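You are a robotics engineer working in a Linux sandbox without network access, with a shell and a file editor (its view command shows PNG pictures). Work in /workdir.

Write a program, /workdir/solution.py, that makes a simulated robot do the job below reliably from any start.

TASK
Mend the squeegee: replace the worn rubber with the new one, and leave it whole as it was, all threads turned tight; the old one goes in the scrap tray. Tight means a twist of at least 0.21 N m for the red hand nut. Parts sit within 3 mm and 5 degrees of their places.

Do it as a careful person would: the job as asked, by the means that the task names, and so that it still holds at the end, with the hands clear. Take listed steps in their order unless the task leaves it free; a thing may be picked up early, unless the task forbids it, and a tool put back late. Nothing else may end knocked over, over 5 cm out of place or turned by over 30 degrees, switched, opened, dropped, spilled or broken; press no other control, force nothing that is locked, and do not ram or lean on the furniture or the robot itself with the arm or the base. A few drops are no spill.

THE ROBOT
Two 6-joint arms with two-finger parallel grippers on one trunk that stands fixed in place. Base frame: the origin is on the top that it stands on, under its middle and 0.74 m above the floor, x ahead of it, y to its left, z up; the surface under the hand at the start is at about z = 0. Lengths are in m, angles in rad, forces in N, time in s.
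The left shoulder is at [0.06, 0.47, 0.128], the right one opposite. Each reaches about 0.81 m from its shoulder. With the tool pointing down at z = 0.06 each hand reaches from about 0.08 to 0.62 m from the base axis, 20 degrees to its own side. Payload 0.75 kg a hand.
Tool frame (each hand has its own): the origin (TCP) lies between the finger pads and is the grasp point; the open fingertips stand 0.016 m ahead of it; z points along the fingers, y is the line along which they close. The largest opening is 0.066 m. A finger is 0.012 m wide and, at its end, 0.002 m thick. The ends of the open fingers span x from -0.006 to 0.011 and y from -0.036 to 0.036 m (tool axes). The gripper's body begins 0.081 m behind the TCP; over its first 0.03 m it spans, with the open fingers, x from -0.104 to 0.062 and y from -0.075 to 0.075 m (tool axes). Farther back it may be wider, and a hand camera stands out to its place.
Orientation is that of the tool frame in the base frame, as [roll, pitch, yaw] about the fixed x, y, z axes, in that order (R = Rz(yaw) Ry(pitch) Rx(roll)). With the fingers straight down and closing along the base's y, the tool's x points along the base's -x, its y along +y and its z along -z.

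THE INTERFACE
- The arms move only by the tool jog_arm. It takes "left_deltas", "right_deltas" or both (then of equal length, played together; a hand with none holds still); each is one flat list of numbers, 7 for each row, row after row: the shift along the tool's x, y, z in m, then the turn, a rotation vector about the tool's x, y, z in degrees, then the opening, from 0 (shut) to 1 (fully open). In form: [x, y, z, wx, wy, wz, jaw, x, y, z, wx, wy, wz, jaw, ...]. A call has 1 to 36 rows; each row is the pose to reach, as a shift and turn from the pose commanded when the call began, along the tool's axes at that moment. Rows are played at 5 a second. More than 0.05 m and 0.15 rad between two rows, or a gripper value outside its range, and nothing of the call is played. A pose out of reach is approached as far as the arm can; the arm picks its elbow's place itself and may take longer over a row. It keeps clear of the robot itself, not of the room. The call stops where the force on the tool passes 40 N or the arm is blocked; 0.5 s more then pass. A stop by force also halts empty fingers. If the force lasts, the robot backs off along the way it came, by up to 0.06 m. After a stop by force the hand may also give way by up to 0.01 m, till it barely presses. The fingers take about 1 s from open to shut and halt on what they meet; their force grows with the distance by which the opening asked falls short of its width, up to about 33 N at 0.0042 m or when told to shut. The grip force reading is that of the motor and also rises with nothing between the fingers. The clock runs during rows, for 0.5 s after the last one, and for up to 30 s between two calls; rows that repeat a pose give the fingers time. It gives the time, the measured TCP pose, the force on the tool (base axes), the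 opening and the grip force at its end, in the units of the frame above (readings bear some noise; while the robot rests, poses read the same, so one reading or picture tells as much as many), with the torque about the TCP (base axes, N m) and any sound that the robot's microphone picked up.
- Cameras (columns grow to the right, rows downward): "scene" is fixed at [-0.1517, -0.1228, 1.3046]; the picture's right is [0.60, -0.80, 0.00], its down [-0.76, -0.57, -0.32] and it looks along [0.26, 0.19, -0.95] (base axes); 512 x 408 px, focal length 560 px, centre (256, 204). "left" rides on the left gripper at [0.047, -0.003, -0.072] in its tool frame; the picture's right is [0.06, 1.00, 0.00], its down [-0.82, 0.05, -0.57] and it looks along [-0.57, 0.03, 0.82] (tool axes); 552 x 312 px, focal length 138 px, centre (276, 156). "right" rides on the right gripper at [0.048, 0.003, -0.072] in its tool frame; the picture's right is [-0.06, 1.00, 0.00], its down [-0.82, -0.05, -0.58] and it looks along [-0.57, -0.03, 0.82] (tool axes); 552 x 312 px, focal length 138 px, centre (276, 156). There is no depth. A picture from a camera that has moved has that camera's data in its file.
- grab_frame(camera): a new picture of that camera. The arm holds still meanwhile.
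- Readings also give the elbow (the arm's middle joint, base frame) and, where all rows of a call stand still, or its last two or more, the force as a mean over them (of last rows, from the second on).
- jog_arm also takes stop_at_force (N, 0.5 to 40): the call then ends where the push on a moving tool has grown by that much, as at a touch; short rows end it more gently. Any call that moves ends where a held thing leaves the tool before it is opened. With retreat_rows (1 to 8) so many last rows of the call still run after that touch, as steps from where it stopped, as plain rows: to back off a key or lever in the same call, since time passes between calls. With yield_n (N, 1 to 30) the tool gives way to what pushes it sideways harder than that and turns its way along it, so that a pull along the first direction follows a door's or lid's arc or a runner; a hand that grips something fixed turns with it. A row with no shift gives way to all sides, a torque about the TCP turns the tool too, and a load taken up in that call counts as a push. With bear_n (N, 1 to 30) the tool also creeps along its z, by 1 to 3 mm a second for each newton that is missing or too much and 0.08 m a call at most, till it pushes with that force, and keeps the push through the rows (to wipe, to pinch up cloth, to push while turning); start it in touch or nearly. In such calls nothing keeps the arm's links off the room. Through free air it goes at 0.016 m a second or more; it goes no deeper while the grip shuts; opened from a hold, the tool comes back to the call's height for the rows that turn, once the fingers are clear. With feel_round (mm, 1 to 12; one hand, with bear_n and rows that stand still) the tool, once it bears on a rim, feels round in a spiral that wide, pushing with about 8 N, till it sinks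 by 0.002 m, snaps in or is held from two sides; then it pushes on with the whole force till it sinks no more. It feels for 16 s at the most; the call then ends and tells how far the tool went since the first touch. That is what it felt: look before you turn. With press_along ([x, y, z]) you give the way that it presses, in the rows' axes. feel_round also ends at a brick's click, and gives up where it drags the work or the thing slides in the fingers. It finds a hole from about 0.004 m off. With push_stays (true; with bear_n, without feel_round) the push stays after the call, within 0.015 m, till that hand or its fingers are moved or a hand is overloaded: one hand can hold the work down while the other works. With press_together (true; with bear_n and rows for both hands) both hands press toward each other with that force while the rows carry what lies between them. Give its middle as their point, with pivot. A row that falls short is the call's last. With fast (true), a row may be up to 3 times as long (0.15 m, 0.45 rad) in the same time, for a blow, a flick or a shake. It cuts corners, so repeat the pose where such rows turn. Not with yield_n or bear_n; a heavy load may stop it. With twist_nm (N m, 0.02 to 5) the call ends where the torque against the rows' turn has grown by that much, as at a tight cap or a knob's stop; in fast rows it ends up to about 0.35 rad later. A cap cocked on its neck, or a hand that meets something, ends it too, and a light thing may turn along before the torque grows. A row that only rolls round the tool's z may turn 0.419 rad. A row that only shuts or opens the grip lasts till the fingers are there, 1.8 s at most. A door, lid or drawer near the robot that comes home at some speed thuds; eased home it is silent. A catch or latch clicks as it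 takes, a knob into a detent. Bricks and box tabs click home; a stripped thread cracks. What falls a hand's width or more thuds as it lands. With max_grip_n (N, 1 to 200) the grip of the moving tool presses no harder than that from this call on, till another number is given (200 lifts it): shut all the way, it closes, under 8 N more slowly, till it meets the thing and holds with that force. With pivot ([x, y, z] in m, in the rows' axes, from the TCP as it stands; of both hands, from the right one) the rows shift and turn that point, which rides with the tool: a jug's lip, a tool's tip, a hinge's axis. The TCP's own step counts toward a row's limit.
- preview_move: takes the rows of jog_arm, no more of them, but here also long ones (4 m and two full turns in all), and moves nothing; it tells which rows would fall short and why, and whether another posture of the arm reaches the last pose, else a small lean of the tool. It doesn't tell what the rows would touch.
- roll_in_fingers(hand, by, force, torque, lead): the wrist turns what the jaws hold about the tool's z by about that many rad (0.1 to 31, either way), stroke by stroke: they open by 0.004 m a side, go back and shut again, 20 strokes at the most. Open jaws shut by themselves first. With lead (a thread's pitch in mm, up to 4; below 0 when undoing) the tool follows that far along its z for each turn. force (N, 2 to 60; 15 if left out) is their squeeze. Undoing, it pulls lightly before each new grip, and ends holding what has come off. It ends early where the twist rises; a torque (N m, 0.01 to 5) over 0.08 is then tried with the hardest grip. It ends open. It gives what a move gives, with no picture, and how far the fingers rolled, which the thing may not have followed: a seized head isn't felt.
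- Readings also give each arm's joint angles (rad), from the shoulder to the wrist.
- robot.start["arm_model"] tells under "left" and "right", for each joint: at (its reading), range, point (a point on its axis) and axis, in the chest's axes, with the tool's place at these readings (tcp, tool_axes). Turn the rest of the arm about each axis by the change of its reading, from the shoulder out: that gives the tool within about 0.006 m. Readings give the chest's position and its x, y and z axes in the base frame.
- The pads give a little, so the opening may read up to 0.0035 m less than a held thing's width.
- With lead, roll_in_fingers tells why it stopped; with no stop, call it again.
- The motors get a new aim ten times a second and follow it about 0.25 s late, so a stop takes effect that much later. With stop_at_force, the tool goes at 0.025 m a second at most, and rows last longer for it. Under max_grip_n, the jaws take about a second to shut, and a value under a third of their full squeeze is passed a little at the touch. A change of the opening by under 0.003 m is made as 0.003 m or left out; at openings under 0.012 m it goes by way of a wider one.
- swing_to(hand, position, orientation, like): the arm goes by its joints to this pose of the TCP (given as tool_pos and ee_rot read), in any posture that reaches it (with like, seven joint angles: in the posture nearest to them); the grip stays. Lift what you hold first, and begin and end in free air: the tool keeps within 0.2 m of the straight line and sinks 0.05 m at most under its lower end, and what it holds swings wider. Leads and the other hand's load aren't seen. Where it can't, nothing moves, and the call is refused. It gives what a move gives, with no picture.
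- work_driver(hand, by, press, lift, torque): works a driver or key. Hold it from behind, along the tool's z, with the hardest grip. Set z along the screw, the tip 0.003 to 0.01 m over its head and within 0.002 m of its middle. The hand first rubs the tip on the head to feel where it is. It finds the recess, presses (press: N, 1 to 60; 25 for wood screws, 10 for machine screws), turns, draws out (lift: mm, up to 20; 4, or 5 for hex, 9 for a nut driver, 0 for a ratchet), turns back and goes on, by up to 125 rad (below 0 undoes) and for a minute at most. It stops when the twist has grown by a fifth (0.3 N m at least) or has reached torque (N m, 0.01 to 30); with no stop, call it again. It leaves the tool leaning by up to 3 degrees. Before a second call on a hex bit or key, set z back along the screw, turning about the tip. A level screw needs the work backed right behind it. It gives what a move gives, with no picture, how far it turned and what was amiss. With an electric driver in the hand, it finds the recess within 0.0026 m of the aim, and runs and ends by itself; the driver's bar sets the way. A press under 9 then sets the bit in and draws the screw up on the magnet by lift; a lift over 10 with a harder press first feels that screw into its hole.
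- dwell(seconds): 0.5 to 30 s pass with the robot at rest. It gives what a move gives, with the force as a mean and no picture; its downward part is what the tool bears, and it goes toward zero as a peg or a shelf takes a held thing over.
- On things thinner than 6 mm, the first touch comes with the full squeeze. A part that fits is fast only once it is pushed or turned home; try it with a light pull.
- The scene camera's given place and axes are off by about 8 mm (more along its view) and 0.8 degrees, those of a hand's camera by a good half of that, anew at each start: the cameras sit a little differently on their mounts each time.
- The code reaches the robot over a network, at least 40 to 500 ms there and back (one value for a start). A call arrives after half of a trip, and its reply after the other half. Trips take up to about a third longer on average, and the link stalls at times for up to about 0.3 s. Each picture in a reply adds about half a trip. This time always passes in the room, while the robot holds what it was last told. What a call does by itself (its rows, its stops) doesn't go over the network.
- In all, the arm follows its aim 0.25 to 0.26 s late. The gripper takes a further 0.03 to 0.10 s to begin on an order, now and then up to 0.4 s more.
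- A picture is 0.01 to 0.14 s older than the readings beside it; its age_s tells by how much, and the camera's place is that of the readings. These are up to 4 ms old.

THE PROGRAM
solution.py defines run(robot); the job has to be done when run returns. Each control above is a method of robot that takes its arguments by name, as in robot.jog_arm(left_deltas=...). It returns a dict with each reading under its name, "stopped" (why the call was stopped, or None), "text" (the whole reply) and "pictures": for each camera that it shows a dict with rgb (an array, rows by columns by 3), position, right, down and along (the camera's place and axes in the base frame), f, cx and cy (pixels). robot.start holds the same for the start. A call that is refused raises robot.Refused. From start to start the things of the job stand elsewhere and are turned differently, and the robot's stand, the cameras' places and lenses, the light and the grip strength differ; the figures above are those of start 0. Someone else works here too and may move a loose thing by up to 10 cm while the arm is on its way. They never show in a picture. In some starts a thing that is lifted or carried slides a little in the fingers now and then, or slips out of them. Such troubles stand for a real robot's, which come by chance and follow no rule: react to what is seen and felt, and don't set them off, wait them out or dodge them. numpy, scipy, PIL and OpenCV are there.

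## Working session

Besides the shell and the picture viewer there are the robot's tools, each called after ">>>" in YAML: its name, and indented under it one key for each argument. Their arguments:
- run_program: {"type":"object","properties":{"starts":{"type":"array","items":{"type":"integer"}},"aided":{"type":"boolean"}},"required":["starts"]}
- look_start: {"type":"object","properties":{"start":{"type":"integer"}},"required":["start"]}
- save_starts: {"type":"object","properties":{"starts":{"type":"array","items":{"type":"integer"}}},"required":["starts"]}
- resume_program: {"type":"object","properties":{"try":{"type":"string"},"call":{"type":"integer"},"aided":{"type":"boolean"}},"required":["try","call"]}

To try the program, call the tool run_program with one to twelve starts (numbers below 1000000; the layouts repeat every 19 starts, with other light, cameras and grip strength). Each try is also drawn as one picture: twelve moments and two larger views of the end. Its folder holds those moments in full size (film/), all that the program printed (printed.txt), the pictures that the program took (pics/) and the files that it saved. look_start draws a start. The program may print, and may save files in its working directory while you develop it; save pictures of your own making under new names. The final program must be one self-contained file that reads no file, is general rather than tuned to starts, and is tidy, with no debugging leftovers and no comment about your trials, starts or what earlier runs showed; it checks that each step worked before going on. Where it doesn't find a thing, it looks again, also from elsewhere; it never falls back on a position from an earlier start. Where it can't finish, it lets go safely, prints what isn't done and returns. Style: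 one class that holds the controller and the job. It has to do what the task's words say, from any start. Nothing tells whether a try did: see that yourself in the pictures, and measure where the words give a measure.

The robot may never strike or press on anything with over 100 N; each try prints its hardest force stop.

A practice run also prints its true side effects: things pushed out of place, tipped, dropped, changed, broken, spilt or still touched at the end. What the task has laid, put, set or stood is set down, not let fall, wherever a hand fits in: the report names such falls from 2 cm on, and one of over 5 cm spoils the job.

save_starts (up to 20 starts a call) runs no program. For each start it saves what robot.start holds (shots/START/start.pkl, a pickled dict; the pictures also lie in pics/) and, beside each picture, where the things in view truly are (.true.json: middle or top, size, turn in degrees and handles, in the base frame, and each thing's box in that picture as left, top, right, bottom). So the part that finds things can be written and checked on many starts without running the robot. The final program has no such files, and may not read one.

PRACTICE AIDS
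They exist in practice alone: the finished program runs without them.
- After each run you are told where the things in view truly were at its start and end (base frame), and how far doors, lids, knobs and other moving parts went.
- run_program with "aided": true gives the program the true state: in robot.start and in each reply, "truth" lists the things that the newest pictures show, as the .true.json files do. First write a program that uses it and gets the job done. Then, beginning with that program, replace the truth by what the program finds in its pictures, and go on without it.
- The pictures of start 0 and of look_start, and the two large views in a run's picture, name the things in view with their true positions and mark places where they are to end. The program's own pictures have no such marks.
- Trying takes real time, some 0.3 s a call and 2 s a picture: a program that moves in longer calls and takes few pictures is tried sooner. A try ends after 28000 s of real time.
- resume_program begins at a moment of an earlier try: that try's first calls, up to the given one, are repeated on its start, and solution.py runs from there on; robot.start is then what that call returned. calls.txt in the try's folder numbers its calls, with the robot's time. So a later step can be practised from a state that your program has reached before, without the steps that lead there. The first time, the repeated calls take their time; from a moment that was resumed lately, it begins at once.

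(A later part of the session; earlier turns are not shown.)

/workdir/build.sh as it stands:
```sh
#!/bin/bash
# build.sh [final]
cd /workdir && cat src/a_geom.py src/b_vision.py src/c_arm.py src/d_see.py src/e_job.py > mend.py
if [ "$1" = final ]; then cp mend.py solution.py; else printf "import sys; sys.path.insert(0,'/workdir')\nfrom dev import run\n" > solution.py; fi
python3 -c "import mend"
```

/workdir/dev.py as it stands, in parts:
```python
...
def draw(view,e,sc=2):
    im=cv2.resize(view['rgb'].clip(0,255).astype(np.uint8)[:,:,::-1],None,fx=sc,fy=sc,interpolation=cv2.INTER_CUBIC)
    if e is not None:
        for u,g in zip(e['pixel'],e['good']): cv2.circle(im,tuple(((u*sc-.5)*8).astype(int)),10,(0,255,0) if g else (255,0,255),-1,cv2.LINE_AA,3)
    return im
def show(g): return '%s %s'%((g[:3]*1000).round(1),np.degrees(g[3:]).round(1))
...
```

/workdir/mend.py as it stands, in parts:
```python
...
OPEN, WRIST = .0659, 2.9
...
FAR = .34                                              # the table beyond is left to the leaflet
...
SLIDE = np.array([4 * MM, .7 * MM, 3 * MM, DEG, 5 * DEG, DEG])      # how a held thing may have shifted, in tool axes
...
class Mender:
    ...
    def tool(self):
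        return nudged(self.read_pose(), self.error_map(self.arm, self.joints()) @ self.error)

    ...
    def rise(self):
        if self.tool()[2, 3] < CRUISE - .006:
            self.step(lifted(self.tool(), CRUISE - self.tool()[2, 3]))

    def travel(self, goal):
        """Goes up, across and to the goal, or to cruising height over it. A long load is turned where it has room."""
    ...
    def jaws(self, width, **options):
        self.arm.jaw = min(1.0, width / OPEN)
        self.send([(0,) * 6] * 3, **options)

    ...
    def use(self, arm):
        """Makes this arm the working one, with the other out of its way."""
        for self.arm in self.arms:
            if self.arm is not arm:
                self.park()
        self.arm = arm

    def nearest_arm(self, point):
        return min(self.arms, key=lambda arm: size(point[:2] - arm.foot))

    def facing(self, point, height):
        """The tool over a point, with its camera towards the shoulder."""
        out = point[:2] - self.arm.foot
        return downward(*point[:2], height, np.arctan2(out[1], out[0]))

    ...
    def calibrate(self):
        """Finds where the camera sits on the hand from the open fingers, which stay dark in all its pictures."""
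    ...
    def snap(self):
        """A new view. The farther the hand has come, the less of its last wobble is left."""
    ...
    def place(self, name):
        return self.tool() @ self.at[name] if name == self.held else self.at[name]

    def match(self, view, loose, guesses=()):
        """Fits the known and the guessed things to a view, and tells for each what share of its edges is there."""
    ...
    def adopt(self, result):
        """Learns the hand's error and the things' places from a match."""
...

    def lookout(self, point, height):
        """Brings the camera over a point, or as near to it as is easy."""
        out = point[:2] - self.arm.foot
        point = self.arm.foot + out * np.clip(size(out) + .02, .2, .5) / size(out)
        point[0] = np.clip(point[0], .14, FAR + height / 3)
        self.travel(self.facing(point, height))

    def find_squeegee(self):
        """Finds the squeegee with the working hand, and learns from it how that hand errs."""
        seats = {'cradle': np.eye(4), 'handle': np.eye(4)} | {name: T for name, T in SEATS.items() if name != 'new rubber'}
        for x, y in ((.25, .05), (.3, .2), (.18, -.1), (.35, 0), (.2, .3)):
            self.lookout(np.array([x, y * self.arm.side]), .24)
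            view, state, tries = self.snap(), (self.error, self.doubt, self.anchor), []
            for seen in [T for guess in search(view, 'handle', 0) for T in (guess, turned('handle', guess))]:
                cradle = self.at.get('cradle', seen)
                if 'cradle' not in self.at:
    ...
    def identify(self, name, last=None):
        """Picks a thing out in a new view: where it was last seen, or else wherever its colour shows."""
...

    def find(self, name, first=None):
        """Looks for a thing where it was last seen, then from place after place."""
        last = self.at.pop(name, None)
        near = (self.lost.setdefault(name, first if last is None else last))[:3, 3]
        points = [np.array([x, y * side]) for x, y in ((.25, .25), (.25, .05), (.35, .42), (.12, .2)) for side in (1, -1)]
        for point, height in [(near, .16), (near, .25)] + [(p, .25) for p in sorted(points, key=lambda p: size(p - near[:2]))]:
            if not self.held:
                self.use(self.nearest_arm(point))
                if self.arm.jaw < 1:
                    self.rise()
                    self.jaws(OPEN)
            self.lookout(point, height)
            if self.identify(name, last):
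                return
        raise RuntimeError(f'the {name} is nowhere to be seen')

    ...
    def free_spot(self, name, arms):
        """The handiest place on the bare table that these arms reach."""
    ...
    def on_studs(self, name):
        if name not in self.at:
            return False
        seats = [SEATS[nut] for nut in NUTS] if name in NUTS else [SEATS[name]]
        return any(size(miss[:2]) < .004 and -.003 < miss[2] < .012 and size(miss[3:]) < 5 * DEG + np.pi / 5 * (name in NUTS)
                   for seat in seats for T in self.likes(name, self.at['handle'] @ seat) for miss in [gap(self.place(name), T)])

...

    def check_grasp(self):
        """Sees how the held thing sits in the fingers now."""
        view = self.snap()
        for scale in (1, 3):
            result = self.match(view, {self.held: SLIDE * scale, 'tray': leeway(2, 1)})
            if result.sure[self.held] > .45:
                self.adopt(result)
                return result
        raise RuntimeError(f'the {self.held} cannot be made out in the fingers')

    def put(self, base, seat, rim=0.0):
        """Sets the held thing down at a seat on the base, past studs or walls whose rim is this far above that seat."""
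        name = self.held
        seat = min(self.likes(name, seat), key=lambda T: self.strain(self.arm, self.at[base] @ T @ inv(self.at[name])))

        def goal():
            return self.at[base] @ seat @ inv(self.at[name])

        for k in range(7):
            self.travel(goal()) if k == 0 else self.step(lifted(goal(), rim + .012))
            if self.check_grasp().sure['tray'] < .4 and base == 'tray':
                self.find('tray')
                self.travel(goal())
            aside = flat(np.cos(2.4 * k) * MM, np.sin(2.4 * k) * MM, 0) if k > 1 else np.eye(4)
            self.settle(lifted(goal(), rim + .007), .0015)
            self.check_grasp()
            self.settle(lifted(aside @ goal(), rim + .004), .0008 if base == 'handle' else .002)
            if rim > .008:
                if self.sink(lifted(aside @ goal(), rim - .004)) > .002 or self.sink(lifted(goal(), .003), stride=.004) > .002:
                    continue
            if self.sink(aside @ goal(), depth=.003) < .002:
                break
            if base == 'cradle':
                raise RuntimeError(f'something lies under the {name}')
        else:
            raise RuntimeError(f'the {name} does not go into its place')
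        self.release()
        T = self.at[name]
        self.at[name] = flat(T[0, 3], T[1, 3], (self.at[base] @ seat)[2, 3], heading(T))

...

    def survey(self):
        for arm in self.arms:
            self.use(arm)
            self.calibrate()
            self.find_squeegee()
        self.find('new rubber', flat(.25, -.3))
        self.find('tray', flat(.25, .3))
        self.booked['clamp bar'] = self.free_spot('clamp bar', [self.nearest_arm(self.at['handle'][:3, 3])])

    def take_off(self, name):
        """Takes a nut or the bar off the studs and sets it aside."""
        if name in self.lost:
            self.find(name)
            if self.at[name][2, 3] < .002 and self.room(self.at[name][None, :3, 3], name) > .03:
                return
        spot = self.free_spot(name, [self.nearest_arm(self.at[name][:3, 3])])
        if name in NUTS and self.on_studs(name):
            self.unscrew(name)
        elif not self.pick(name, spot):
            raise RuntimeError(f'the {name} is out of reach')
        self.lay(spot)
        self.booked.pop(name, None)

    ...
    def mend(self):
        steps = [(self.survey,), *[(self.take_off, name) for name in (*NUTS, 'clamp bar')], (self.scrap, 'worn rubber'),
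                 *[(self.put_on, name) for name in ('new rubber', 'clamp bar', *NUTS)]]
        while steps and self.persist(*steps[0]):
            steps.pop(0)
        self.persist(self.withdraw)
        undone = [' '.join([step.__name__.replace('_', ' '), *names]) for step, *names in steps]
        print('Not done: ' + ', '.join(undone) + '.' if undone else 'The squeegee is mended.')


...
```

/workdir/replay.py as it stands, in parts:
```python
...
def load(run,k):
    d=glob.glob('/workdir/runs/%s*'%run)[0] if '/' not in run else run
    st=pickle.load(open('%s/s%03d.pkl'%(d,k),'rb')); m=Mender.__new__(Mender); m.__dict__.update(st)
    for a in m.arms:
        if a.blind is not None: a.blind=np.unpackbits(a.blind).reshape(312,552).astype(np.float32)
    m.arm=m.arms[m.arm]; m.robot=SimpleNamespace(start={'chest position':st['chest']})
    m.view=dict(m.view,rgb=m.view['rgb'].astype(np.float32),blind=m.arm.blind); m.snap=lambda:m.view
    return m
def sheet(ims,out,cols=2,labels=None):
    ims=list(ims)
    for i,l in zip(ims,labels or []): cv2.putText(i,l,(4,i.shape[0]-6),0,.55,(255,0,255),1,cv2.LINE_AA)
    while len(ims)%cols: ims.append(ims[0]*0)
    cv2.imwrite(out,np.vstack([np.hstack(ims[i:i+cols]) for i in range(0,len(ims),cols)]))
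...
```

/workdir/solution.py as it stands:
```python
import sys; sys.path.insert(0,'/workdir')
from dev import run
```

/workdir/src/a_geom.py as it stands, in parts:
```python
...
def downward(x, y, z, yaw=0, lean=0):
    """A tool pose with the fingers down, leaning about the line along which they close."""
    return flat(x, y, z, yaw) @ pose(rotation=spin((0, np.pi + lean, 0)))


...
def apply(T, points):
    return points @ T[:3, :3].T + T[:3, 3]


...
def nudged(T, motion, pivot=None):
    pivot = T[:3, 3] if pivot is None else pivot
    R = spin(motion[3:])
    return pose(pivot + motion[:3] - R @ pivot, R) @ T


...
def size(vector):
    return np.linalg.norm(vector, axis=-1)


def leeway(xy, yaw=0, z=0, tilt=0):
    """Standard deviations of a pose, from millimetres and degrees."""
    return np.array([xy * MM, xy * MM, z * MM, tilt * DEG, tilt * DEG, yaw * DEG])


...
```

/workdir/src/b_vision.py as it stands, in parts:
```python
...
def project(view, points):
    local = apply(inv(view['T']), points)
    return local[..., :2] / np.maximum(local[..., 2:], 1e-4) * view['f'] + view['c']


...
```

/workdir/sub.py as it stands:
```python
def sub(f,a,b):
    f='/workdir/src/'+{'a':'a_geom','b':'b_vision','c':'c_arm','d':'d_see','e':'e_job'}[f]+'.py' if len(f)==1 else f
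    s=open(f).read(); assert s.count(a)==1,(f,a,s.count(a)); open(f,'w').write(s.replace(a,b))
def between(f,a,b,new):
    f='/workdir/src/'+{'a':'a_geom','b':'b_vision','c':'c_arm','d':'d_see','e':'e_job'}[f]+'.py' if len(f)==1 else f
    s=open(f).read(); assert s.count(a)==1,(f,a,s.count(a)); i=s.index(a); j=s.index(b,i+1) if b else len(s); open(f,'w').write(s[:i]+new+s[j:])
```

```bash
cd /workdir && cat > tmp/e1.py <<'EOF'
import sys; sys.path.insert(0,'/workdir')
from sub import *
between('d','    def find(self, name, first=None):',None,'''    def find(self, name):
        """Looks for a thing where it was last seen, then sweeps the table from there on."""
        if name in self.at:
            self.lost[name] = self.at.pop(name)
        last = self.lost.get(name)
        near = (self.tool() if last is None else last)[:3, 3]
        sweep = [(np.array([x, y * side]), .27) for x, y in ((.27, .07), (.27, .25), (.27, .43)) for side in (1, -1)]
        sweep.sort(key=lambda stop: size(stop[0] - near[:2]))
        for point, height in [(near, .16), (near, .24)] * (last is not None) + sweep:
            if not self.held:
                self.use(self.nearest_arm(point))
                if self.arm.jaw < 1:
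                    self.rise()
                    self.jaws(OPEN)
            self.lookout(point, height, across=height > .25)
            if self.identify(name, last):
                return
        raise RuntimeError(f'the {name} is nowhere to be seen')
''')
between('d','    def lookout(self, point, height):','    def find_squeegee','''    def lookout(self, point, height, across=False):
        """Brings the camera over a point, or as near to it as is easy. Across, its wide way runs along x."""
        out = point[:2] - self.arm.foot
        point = self.arm.foot + out * np.clip(size(out) + .02, .2, .5) / size(out)
        point[0] = np.clip(point[0], .14, FAR + height / 3)
        self.travel(downward(*point, height, -self.arm.side * np.pi / 2) if across else self.facing(point, height))

''')
between('e','    def survey(self):','    def take_off','''    def survey(self):
        """Tunes each hand on the squeegee, and then puts the frame where both of them have it."""
        self.at = {}
        for arm in self.arms:
            self.use(arm)
            self.calibrate()
            self.find_squeegee()
        back = nudged(np.eye(4), -np.r_[self.error[30:32], 0, 0, 0, self.error[32]], self.anchor)
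        self.at = {name: back @ T for name, T in self.at.items()}
        self.error[30:] = 0

    def make_room(self):
        for name in ('new rubber', 'tray'):
            self.find(name)
        self.booked['clamp bar'] = self.free_spot('clamp bar', [self.nearest_arm(self.at['handle'][:3, 3])])

''')
sub('e',"steps = [(self.survey,), *[","steps = [(self.survey,), (self.make_room,), *[")
between('e','    def check_grasp(self):','    def put(self','''    def check_grasp(self):
        """Sees how the held thing sits in the fingers now."""
        view, results = self.snap(), []
        for scale in (1, 1, 2, 3):
            results.append(self.match(view, {self.held: SLIDE * scale, 'tray': leeway(2, 1)}))
            best = max(results, key=lambda result: result.sure[self.held])
            if best.sure[self.held] > .9 - .1 * len(results):
                self.adopt(best)
                return best
        raise RuntimeError(f'the {self.held} cannot be made out in the fingers')

''')
EOF
python3 tmp/e1.py && ./build.sh && ls start0/pics shots | head -30; python3 - <<'EOF'
import cv2
im=cv2.imread('/workdir/shots/0/pics/000_scene.png') if __import__('os').path.exists('/workdir/shots/0/pics/000_scene.png') else None
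print(None if im is None else im.shape)
if im is not None:
    cv2.imwrite('/workdir/tmp/v.png',cv2.resize(im[0:200,270:510],None,fx=4,fy=4,interpolation=cv2.INTER_CUBIC))
EOF
```

```text
shots:
0
1
10
11
12
13
14
15
16
17
18
2
3
4
5
6
7
8
9

start0/pics:
000_left.json
000_left.png
000_right.json
000_right.png
000_scene.json
000_scene.png
(408, 512, 3)
```

View /workdir/tmp/v.png

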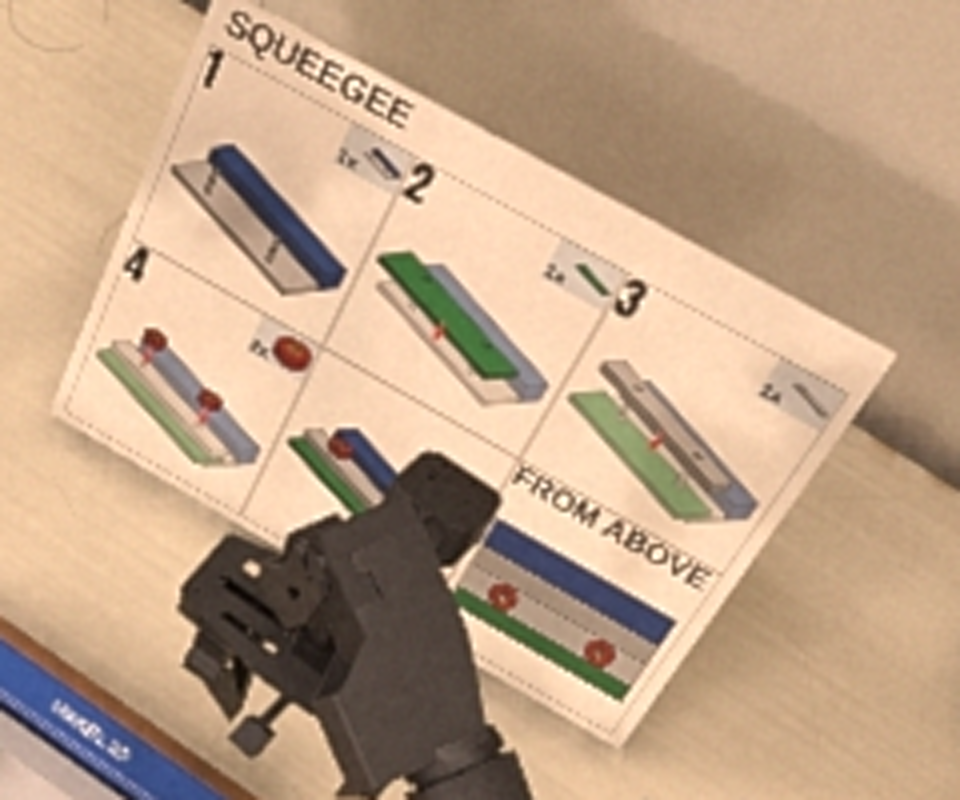

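>>> run_program:
  starts: [0]
  aided: true

```text
start 0: the program ran to its end; ended at 1605 s after 1150 calls; force stops 0; side effects: none; picture: runs/017_start0/film.png
truly, at the start (base frame, m): new rubber middle [0.221, -0.138, 0.005], turned -168.0 degrees; clamp bar middle [0.23, 0.1, 0.035], turned -90.0 degrees; red hand nut middle [0.23, 0.155, 0.049], turned -90.0 degrees; red hand nut middle [0.23, 0.045, 0.049], turned -90.0 degrees; worn rubber middle [0.218, 0.1, 0.025], turned -90.0 degrees; scrap tray top [0.238, 0.424, 0.004], turned -93.0 degrees; squeegee handle middle [0.26, 0.1, 0.032], turned -90.0 degrees; scrap tray middle [0.238, 0.424, 0.015], turned -93.0 degrees; leaflet middle [0.571, 0.057, 0.133], turned -86.0 degrees
truly, at the end (base frame, m): new rubber middle [0.219, 0.099, 0.025], turned -90.0 degrees; clamp bar middle [0.122, 0.096, 0.006], turned -90.0 degrees; red hand nut middle [0.145, 0.275, 0.008], turned -56.0 degrees; red hand nut middle [0.142, -0.064, 0.008], turned -123.0 degrees; worn rubber middle [0.235, 0.422, 0.009], turned -92.0 degrees; scrap tray top [0.234, 0.423, 0.004], turned -93.0 degrees; scrap tray middle [0.234, 0.423, 0.015], turned -93.0 degrees; squeegee handle middle [0.26, 0.099, 0.032], turned -90.0 degrees; yellow ink tub middle [0.65, -0.49, 0.04], turned -110.0 degrees
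TROUBLE put on clamp bar: the clamp bar does not go into its place
TROUBLE put on clamp bar: the clamp bar does not go into its place
TROUBLE put on clamp bar: the clamp bar does not go into its place
TROUBLE put on clamp bar: the clamp bar does not go into its place
TROUBLE put on clamp bar: the clamp bar does not go into its place
TROUBLE put on clamp bar: the clamp bar does not go into its place
Not done: put on clamp bar, put on left nut, put on right nut.
```

```bash
cd /workdir && grep -n "STEP\|FAIL" runs/017_start0/dev.txt; sed -n '/STEP put_on new rubber/,/FAIL/p' runs/017_start0/dev.txt | cut -c1-190 | head -90
```

```text
1:#0 t=0 STEP survey
14:#29 t=58 STEP make_room
23:#37 t=82 STEP take_off left nut
60:#119 t=234 STEP take_off right nut
97:#210 t=393 STEP take_off clamp bar
110:#247 t=441 STEP scrap worn rubber
130:#307 t=533 STEP put_on new rubber
152:#376 t=641 STEP put_on clamp bar
182:  #470 t=764 FAIL ['put_on', 'bring', 'put']
185:#499 t=801 STEP put_on clamp bar
223:  #611 t=939 FAIL ['put_on', 'bring', 'put']
226:#640 t=976 STEP put_on clamp bar
256:  #739 t=1095 FAIL ['put_on', 'bring', 'put']
259:#764 t=1127 STEP put_on clamp bar
289:  #872 t=1259 FAIL ['put_on', 'bring', 'put']
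292:#895 t=1288 STEP put_on clamp bar
322:  #988 t=1402 FAIL ['put_on', 'bring', 'put']
325:#1018 t=1440 STEP put_on clamp bar
355:  #1120 t=1564 FAIL ['put_on', 'bring', 'put']
358:#1149 t=1601 STEP withdraw
#307 t=533 STEP put_on new rubber
  #310 v066.1 r identify [1.1 0.  0.7] [-0.   0.1 -0.2] crade 0.91/0.85 hande 0.79/0.72 clamr 0.67/0.60 right 0.89/0.89 trayy 0.35/0.00 new r 0.78/0.56
  #310 v066.2 r identify [1.1 0.1 0.7] [-0.   0.1 -0.2] crade 0.91/0.85 hande 0.78/0.72 clamr 0.67/0.60 right 0.89/0.89 trayy 0.35/0.00 new r 0.78/0.56
  #310 v066.3 r identify [1.1 0.1 0.7] [-0.   0.1 -0.2] crade 0.92/0.87 hande 0.78/0.72 clamr 0.67/0.60 right 0.89/0.89 trayy 0.33/0.00 new r 0.98/0.95
  AT new rubber [ 218.5 -135.9    4.5] -78.0 ('true', [0.221, -0.138, 0.005], -168.0, 0)
  plan new rubber ('right', np.float64(-90.0), np.float64(12.0))
  #314 v067.1 r still_there [ 1.  -0.2 -0.4] [-0.4 -0.3 -0.2] crade 0.96/0.96 hande 0.68/0.60 clamr 0.84/0.65 new r 0.98/0.96
  #323 v068.1 r still_there [ 0.4 -0.4 -0.3] [-0.2 -0.2 -0. ] crade 0.95/0.93 hande 0.92/0.89 new r 0.97/0.94
  #327 sink left -0.4 [ 1.  -0.9 -0.4] [-0.  -0.1 -0.1] [0.1, 2.0, 7.8]
  #328 v069.1 r pick [ 0.5 -0.3 -0.5] [-0.1 -0.3 -0. ] crade 0.96/0.87 hande 0.67/0.50 new r 0.96/0.87
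  #337 v070.1 r pick [-0.2  0.1 -0.1] [-0.  -0.1  0. ] crade 0.96/0.88 hande 0.71/0.50 new r 0.62/0.54
  #344 v071.1 r check_grasp [ 1.2  0.4 -1.2] [ 0.1 -0.2 -0.1] crade 0.92/0.75 hande 0.50/0.49 clamr 0.86/0.86 right 0.68/0.67 trayy 0.00/0.00 new r 0.68/0.65
  #344 v071.2 r check_grasp [ 1.2  0.4 -1.2] [ 0.1 -0.2 -0.1] crade 0.92/0.75 hande 0.50/0.49 clamr 0.88/0.88 right 0.68/0.67 trayy 0.00/0.00 new r 0.68/0.65
  #344 v071.3 r check_grasp [ 1.2  0.4 -1.1] [ 0.1 -0.2 -0.1] crade 0.92/0.75 hande 0.50/0.49 clamr 0.88/0.88 right 0.67/0.67 trayy 0.00/0.00 new r 0.68/0.65
  #352 v072.1 r check_grasp [ 0.1 -0.  -0.2] [-0.  -0.1 -0. ] crade 0.92/0.78 hande 0.48/0.44 clamr 0.90/0.82 right 0.73/0.71 trayy 0.00/0.00 new r 0.70/0.67
  #352 v072.2 r check_grasp [ 0.1 -0.  -0.2] [-0.  -0.1 -0. ] crade 0.92/0.78 hande 0.48/0.44 clamr 0.90/0.82 right 0.73/0.71 trayy 0.00/0.00 new r 0.70/0.67
  #352 v072.3 r check_grasp [ 0.1 -0.  -0.2] [-0.  -0.1 -0. ] crade 0.92/0.78 hande 0.48/0.44 clamr 0.90/0.82 right 0.73/0.71 trayy 0.00/0.00 new r 0.69/0.66
  #363 sink left -3.4 [-0.3  0.4 -3.4] [-0.   0.5 -0.2] [1.7, 3.1, 3.3]
  #367 sink left -4.0 [ 0.5 -1.  -4. ] [-0. -0. -0.] [3.8, 15.9, -1.0]
  #373 sink left -1.7 [ 0.8  1.1 -1.7] [ 0.4  0.1 -0.1] [-5.5, -14.5, 0.9]
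  #376 v073.1 r put_on [-0.5  0.3  0.1] [ 0.  -0.1 -0. ] crade 0.95/0.93 hande 0.61/0.51 clamr 0.89/0.77 right 0.81/0.69 new r 0.97/0.86
  AT new rubber [216.9 103.4  24.2] 0.0 ('true', [0.219, 0.1, 0.025], -90.0, 0)
#376 t=641 STEP put_on clamp bar
  #381 v074.1 l identify [-0.  -0.3  0.6] [-0.2  0.1  0. ] crade 0.95/0.90 hande 0.72/0.66 right 0.89/0.89 new r 0.95/0.89 clamr 0.97/0.92
  AT clamp bar [119.5  98.3   6. ] -0.0 ('true', [0.122, 0.095, 0.006], -90.0, 0)
  plan clamp bar ('left', np.float64(-90.0), np.float64(-0.0))
  #384 v075.1 l still_there [-0.1  0.2  1. ] [ 0.1 -0.2 -0.2] crade 0.10/0.04 hande 0.53/0.50 right 0.89/0.89 new r 0.94/0.67 clamr 0.96/0.92
  #388 v076.1 l still_there [-1.  -0.3  0.2] [-0.   0.2 -0. ] crade 0.94/0.00 hande 0.63/0.59 right 0.87/0.85 new r 0.93/0.75 clamr 0.95/0.93
  #393 sink left -0.8 [ 0.4  0.2 -0.8] [-0.1 -0.1  0.1] [-1.9, 5.0, 1.7]
  #394 v077.1 l pick [-0.3 -0.2  0.2] [-0.1  0.1  0. ] crade 0.93/0.00 hande 0.67/0.00 right 0.88/0.86 new r 0.91/0.00 clamr 0.97/0.94
  #396 v078.1 l pick [-0.  -0.   0.1] [-0.   0.1  0. ] crade 0.93/0.00 hande 0.59/0.00 right 0.88/0.86 new r 0.92/0.00 clamr 0.96/0.94
  #399 v079.1 l check_grasp [-0.  -0.  -0.2] [ 0. -0. -0.] crade 0.93/0.60 hande 0.45/0.45 trayy 0.00/0.00 new r 0.90/0.50 clamr 0.97/0.94
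  #402 v080.1 l check_grasp [-0.4 -0.1 -0.1] [-0.  0.  0.] crade 0.92/0.67 hande 0.48/0.47 trayy 0.00/0.00 new r 0.90/0.33 clamr 0.97/0.94
  #407 sink left 3.9 [-0.4 -0.5  3.9] [-0.2 -0.   0.1] [-2.5, 0.8, 9.3]
  #409 v081.1 l check_grasp [ 0.3 -0.1  0.6] [-0.  -0.1 -0. ] crade 0.92/0.71 hande 0.47/0.46 trayy 0.00/0.00 new r 0.90/0.50 clamr 0.97/0.94
  #410 v082.1 l check_grasp [ 0.2 -0.2  0.5] [-0. -0. -0.] crade 0.92/0.67 hande 0.47/0.46 trayy 0.00/0.00 new r 0.90/0.50 clamr 0.97/0.94
  #418 sink left 4.9 [ 0.1 -0.6  4.9] [-0.1 -0.1 -0.2] [-0.6, -0.1, 8.3]
  #420 v083.1 l check_grasp [-0.4  0.1 -0.7] [0.  0.1 0. ] crade 0.92/0.67 hande 0.47/0.46 trayy 0.00/0.00 new r 0.90/0.33 clamr 0.97/0.94
  #423 v084.1 l check_grasp [-0.3  0.  -0.3] [0. 0. 0.] crade 0.92/0.67 hande 0.46/0.46 trayy 0.00/0.00 new r 0.90/0.33 clamr 0.97/0.94
  #428 sink left 3.8 [-0.1 -0.1  3.8] [-0.2  0.  -0.2] [0.9, 0.2, 10.9]
  #430 v085.1 l check_grasp [0.3 0.  0.1] [ 0. -0. -0.] crade 0.92/0.60 hande 0.45/0.45 trayy 0.00/0.00 new r 0.90/0.33 clamr 0.97/0.94
  #432 v086.1 l check_grasp [-0.3 -0.  -0.2] [-0.  0.  0.] crade 0.92/0.67 hande 0.47/0.46 trayy 0.00/0.00 new r 0.90/0.50 clamr 0.97/0.94
  #438 sink left 3.7 [ 0.7 -0.7  3.7] [-0.3 -0.2  0. ] [4.7, -3.9, 10.8]
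  #440 v087.1 l check_grasp [ 0.2 -0.   0.2] [ 0. -0. -0.] crade 0.92/0.67 hande 0.47/0.46 trayy 0.00/0.00 new r 0.90/0.33 clamr 0.97/0.94
  #442 v088.1 l check_grasp [-0.4 -0.  -0.2] [-0.  0. -0.] crade 0.92/0.67 hande 0.48/0.47 trayy 0.00/0.00 new r 0.90/0.50 clamr 0.97/0.94
  #447 sink left 3.9 [ 0.6 -0.3  3.9] [-0.2 -0.2  0.1] [0.9, 0.6, 7.9]
  #449 v089.1 l check_grasp [0.2 0.  0.1] [ 0. -0.  0.] crade 0.92/0.67 hande 0.46/0.46 trayy 0.00/0.00 new r 0.90/0.33 clamr 0.97/0.94
  #451 v090.1 l check_grasp [-0.4 -0.  -0.2] [-0.  0. -0.] crade 0.92/0.67 hande 0.47/0.46 trayy 0.00/0.00 new r 0.90/0.50 clamr 0.97/0.94
  #458 sink left 3.6 [ 0.5 -1.2  3.6] [-0.3 -0.2 -0. ] [-0.6, 3.2, 8.6]
  #460 v091.1 l check_grasp [ 0.3 -0.1  0.3] [ 0. -0. -0.] crade 0.92/0.67 hande 0.47/0.46 trayy 0.00/0.00 new r 0.90/0.50 clamr 0.97/0.94
  #462 v092.1 l check_grasp [-0.3  0.1 -0.5] [ 0.   0.1 -0. ] crade 0.92/0.67 hande 0.47/0.46 trayy 0.00/0.00 new r 0.90/0.33 clamr 0.97/0.94
  #470 sink left 3.7 [ 0.7 -1.   3.7] [-0.5 -0.1  0. ] [1.9, -2.8, 5.1]
  #470 t=764 FAIL ['put_on', 'bring', 'put']
```

```bash
cd /workdir && python3 replay.py 2 1 017:80 017:73 && sed -n '/t=801 STEP put_on clamp/,/FAIL/p' runs/017_start0/dev.txt | grep sink | cut -c1-190
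```

```text
017:80 402 {'cradle': (0.92, 0.67), 'handle': (0.48, 0.47), 'new rubber': (0.9, 0.33), 'clamp bar': (0.97, 0.94)}
017:73 376 {'cradle': (0.95, 0.93), 'handle': (0.61, 0.52), 'clamp bar': (0.88, 0.73), 'right nut': (0.81, 0.75), 'new rubber': (0.96, 0.81)}
  #526 sink left -0.3 [-0.5 -0.7 -0.3] [-0.2  0.  -0.4] [0.5, -0.8, 5.0]
  #541 sink left 2.7 [ 1.1 -0.6  2.7] [-0.2 -0.2  0.5] [0.1, 2.3, 8.0]
  #553 sink left 3.2 [ 1.1 -0.9  3.2] [-0.3 -0.3  0. ] [2.6, 0.0, 9.0]
  #567 sink left 3.7 [ 0.6 -1.1  3.7] [-0.3 -0.2 -0.2] [3.0, -3.2, 7.9]
  #578 sink left 3.3 [ 0.4 -1.   3.3] [-0.3 -0.   0. ] [0.9, -1.4, 9.1]
  #590 sink left 2.8 [ 0.6 -0.9  2.8] [-0.3 -0.2  0. ] [0.2, -1.1, 8.8]
  #600 sink left 3.6 [-0.5 -0.3  3.6] [-0.1 -0.  -0.2] [-4.1, 2.3, 7.9]
  #611 sink left 3.6 [ 0.9 -1.6  3.6] [-0.4 -0.4 -0.1] [0.2, -3.4, 2.7]
```

View /workdir/tmp/v.png

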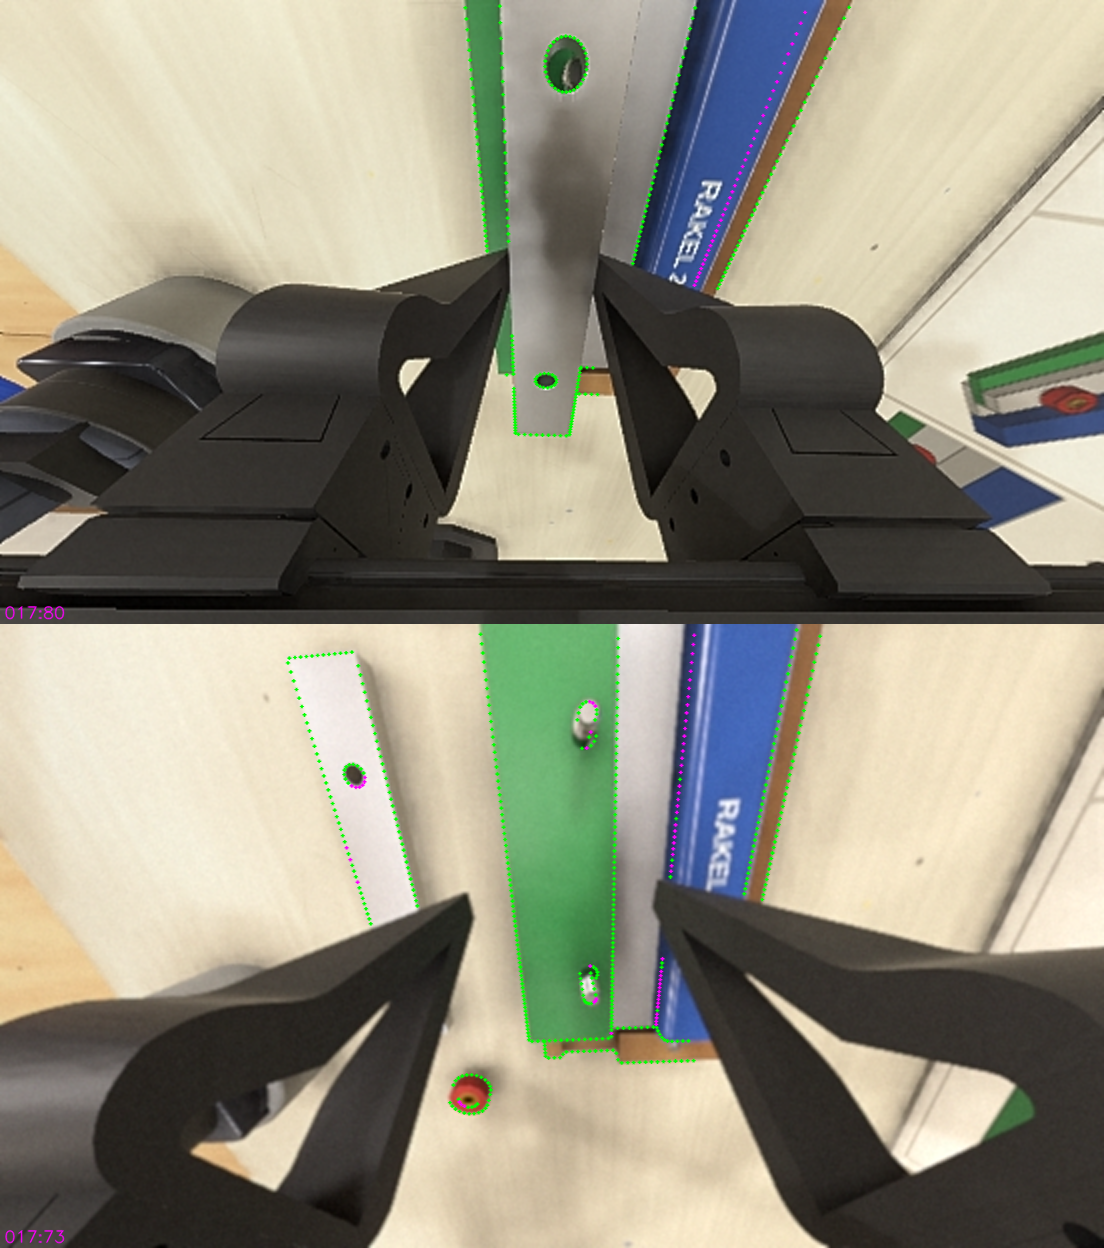

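```bash
cd /workdir && cat > tmp/t2.py <<'EOF'
import sys; sys.path.insert(0,'/workdir')
from replay import *
for k in list(range(2,100,2)):
    m=load('017',k)
    if 'handle' in m.at:
        print(k,m.arm.name[0],m.held,show(gap(inv(m.at['cradle'])@m.at['handle'],np.eye(4))),[ (n[:4],show(gap(inv(m.at['cradle'])@m.at[n],SEATS[n]))) for n in('worn rubber','new rubber') if n in m.at and n!=m.held and m.on_studs(n)])
EOF
python3 tmp/t2.py
```

```text
2 l None [-0.   0.2 -0. ] [0. 0. 0.] [('worn', '[-0.2 -0.  -0. ] [ 0.  0. -0.]')]
4 l None [-0.8  0.2 -0. ] [-0.  -0.   0.1] [('worn', '[ 0.4 -0.1 -0. ] [-0.   0.   0.1]')]
6 r None [-0.3  0.  -0. ] [ 0. -0.  0.] [('worn', '[ 0.5 -0.1 -0. ] [0.  0.  0.1]')]
8 r None [-0.6  0.2 -0. ] [-0. -0.  0.] [('worn', '[ 0.4 -0.  -0. ] [-0.   0.   0.1]')]
10 l None [-0.3  0.3 -0. ] [-0.  0.  0.] [('worn', '[ 0.2  0.2 -0. ] [-0.  0.  0.]')]
12 l None [-0.2  0.2 -0. ] [-0.  0.  0.] [('worn', '[ 0.4  0.1 -0. ] [-0.   0.   0.1]')]
14 l None [-1.4  0.4 -0. ] [-0.  -0.   0.1] [('worn', '[ 0.3 -0.  -0. ] [-0.   0.   0.1]')]
16 l None [-0.8  0.5  0. ] [ 0.  -0.  -0.1] [('worn', '[ 0.9  0.1 -0. ] [-0.  -0.  -0.1]')]
18 l None [-0.9  0.7  0. ] [ 0.  -0.  -0.2] [('worn', '[1.  0.1 0. ] [-0.  -0.  -0.1]')]
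20 l None [-0.9  0.8  0. ] [ 0.  -0.  -0.2] [('worn', '[1.  0.5 0. ] [ 0. -0. -0.]')]
22 l None [-1.  1.  0.] [ 0.  -0.  -0.1] [('worn', '[1.  0.6 0. ] [ 0. -0.  0.]')]
24 l None [-1.2  1.2  0. ] [ 0.  -0.  -0.1] [('worn', '[0.9 0.6 0. ] [ 0.  -0.   0.1]')]
26 l None [-1.1  1.4  0. ] [ 0.  -0.  -0.1] [('worn', '[0.9 0.8 0. ] [ 0.  -0.   0.1]')]
28 l left nut [-0.2  1.4  0. ] [ 0.  -0.  -0.1] [('worn', '[0.9 0.9 0. ] [ 0.  -0.   0.1]')]
30 l None [-0.2  1.3  0. ] [ 0.  -0.  -0.1] [('worn', '[0.9 0.9 0. ] [ 0.  -0.   0.1]')]
32 l None [-0.3  1.4  0. ] [ 0. -0. -0.] [('worn', '[0.8 0.8 0. ] [ 0.  -0.   0.1]')]
34 l None [-0.9  1.   0. ] [ 0.  -0.  -0.5] [('worn', '[0.4 0.7 0. ] [ 0.  -0.  -0.1]')]
36 l None [-1.   1.3  0. ] [ 0.  -0.  -0.5] [('worn', '[0.3 1.  0. ] [ 0.  -0.  -0.1]')]
38 l None [-0.9  1.5  0. ] [ 0.  -0.  -0.5] [('worn', '[0.2 1.  0. ] [ 0.  -0.  -0.1]')]
40 l None [-1.   1.7  0. ] [ 0.  -0.  -0.6] [('worn', '[0.3 1.1 0. ] [ 0.  -0.  -0.1]')]
42 l None [-1.   1.7  0. ] [ 0.  -0.  -0.7] [('worn', '[0.1 1.  0. ] [ 0.  -0.  -0.1]')]
44 l None [-0.9  1.7  0. ] [-0.  -0.  -0.7] [('worn', '[0.1 1.1 0. ] [-0.  -0.  -0.1]')]
46 l right nut [-0.6  1.8  0. ] [-0.  -0.  -0.5] [('worn', '[-0.   1.2  0. ] [-0.  -0.  -0.1]')]
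48 l None [-0.5  1.6  0. ] [-0.  -0.  -0.5] [('worn', '[-0.5  1.1  0. ] [ 0.  -0.  -0.3]')]
50 l None [-1.3  1.6  0. ] [-0.  -0.  -0.4] [('worn', '[-0.6  1.4  0. ] [ 0.  -0.  -0.1]')]
52 l clamp bar [-1.   1.7  0. ] [-0.  -0.  -0.2] [('worn', '[-0.5  1.7  0. ] [ 0.  -0.  -0.1]')]
54 l clamp bar [-1.   1.7  0. ] [-0.  -0.  -0.2] [('worn', '[-0.5  1.7  0. ] [ 0.  -0.  -0.1]')]
56 l None [-3.6  1.   0. ] [-0. -0. -0.] [('worn', '[-0.4  2.1  0. ] [ 0.  -0.   0.1]')]
58 l None [-1.3  1.8  0. ] [-0.  -0.  -0.5] [('worn', '[-1.1  1.7  0. ] [ 0. -0. -0.]')]
60 l worn rubber [-0.5  1.7  0. ] [ 0.  -0.  -0.7] []
62 l worn rubber [-0.5  1.7  0. ] [ 0.  -0.  -0.7] []
64 l worn rubber [-0.7  1.8  0. ] [ 0.  -0.  -0.7] []
66 r None [-0.4  1.9  0. ] [-0.  -0.  -0.3] []
68 r None [-0.3  0.8  0. ] [ 0.  -0.  -0.2] []
70 r None [-0.4  0.5  0. ] [ 0.  -0.  -0.3] []
72 r new rubber [-0.9  0.6  0. ] [ 0.  -0.  -0.2] []
74 l None [-0.7  0.6  0. ] [ 0.  -0.  -0.2] [('new ', '[ 0.7  0.5 -0.3] [-0.2 -0.   0.2]')]
76 l None [-3.5  0.3  0. ] [ 0.  -0.   0.2] []
78 l None [-6.2  0.2 -0. ] [ 0.  -0.   0.4] []
80 l clamp bar [-4.9  0.2 -0. ] [ 0.  -0.   0.1] []
82 l clamp bar [-4.6  0.3 -0. ] [ 0.  -0.   0.2] []
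84 l clamp bar [-4.6  0.4 -0. ] [ 0.  -0.   0.2] []
86 l clamp bar [-4.7  0.5 -0. ] [ 0.  -0.   0.2] []
88 l clamp bar [-4.7  0.6 -0. ] [ 0.  -0.   0.2] []
90 l clamp bar [-4.7  0.5 -0. ] [ 0.  -0.   0.2] []
92 l clamp bar [-4.7  0.4 -0. ] [ 0.  -0.   0.2] []
94 l None [-3.3  0.1 -0. ] [ 0. -0.  0.] [('new ', '[ 0.3  0.1 -0.3] [-0.2 -0.   0.3]')]
96 l None [-6.  -0.7 -0. ] [ 0.  -0.   0.3] []
98 l None [-5.9  0.3 -0. ] [ 0.  -0.   0.2] []
```

```bash
cd /workdir && cat > tmp/t3.py <<'EOF'
import sys; sys.path.insert(0,'/workdir')
from replay import *
def wire(m,view,names,sc,box=None):
    im=draw(view,None,sc)
    for n in names:
        T=m.place(n)
        for s in SHAPES[n]:
            eye=apply(inv(T),view['T'][:3,3]); front=(s['planes'][:,:3]@eye+s['planes'][:,3]>0)[s['faces']]
            for a,b in apply(T,s['edges'][front[:,0]!=front[:,1]]):
                pts=a+(b-a)*np.linspace(0,1,max(2,int(size(b-a)/.004)))[:,None]
                pts=pts[apply(inv(view['T']),pts)[:,2]>.02]
                for u in project(view,pts): cv2.circle(im,tuple(((u*sc-.5)*8).astype(int)),8,(0,255,255),-1,cv2.LINE_AA,3)
    return im
if __name__=='__main__':
    ims=[]
    for a in sys.argv[1:]:
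        run,k=a.split(':'); m=load(run,int(k)); m.at['handle']=m.at['cradle'].copy()
        r=m.match(m.view,{'handle':leeway(0)}); m.adopt(r); v=dict(m.view,T=m.tool()@m.arm.mount)
        c=project(v,apply(m.at['handle'],np.array([[.04,0,.03]])))[0]; print(a,c,apply(inv(m.at['handle']),v['T'][:3,3])*1000)
        im=wire(m,v,['handle'],4); x=int(np.clip(c[0]*4-350,0,552*4-700)); y=int(np.clip(c[1]*4-350,0,312*4-700))
        ims.append(im[y:y+700,x:x+700].copy())
    sheet(ims,'/workdir/tmp/v.png',2,sys.argv[1:])
EOF
python3 tmp/t3.py 017:3 017:4 017:56 017:65
```

```text
017:3 [268.9 115.7] [-29.3  14.1 210.2]
017:4 [292.4 111.9] [ 42.8  57.3 209.1]
017:56 [328.1 115.9] [-16.   45.6 171.3]
017:65 [290.3 273.2] [  5.5 366.8 136.7]
```

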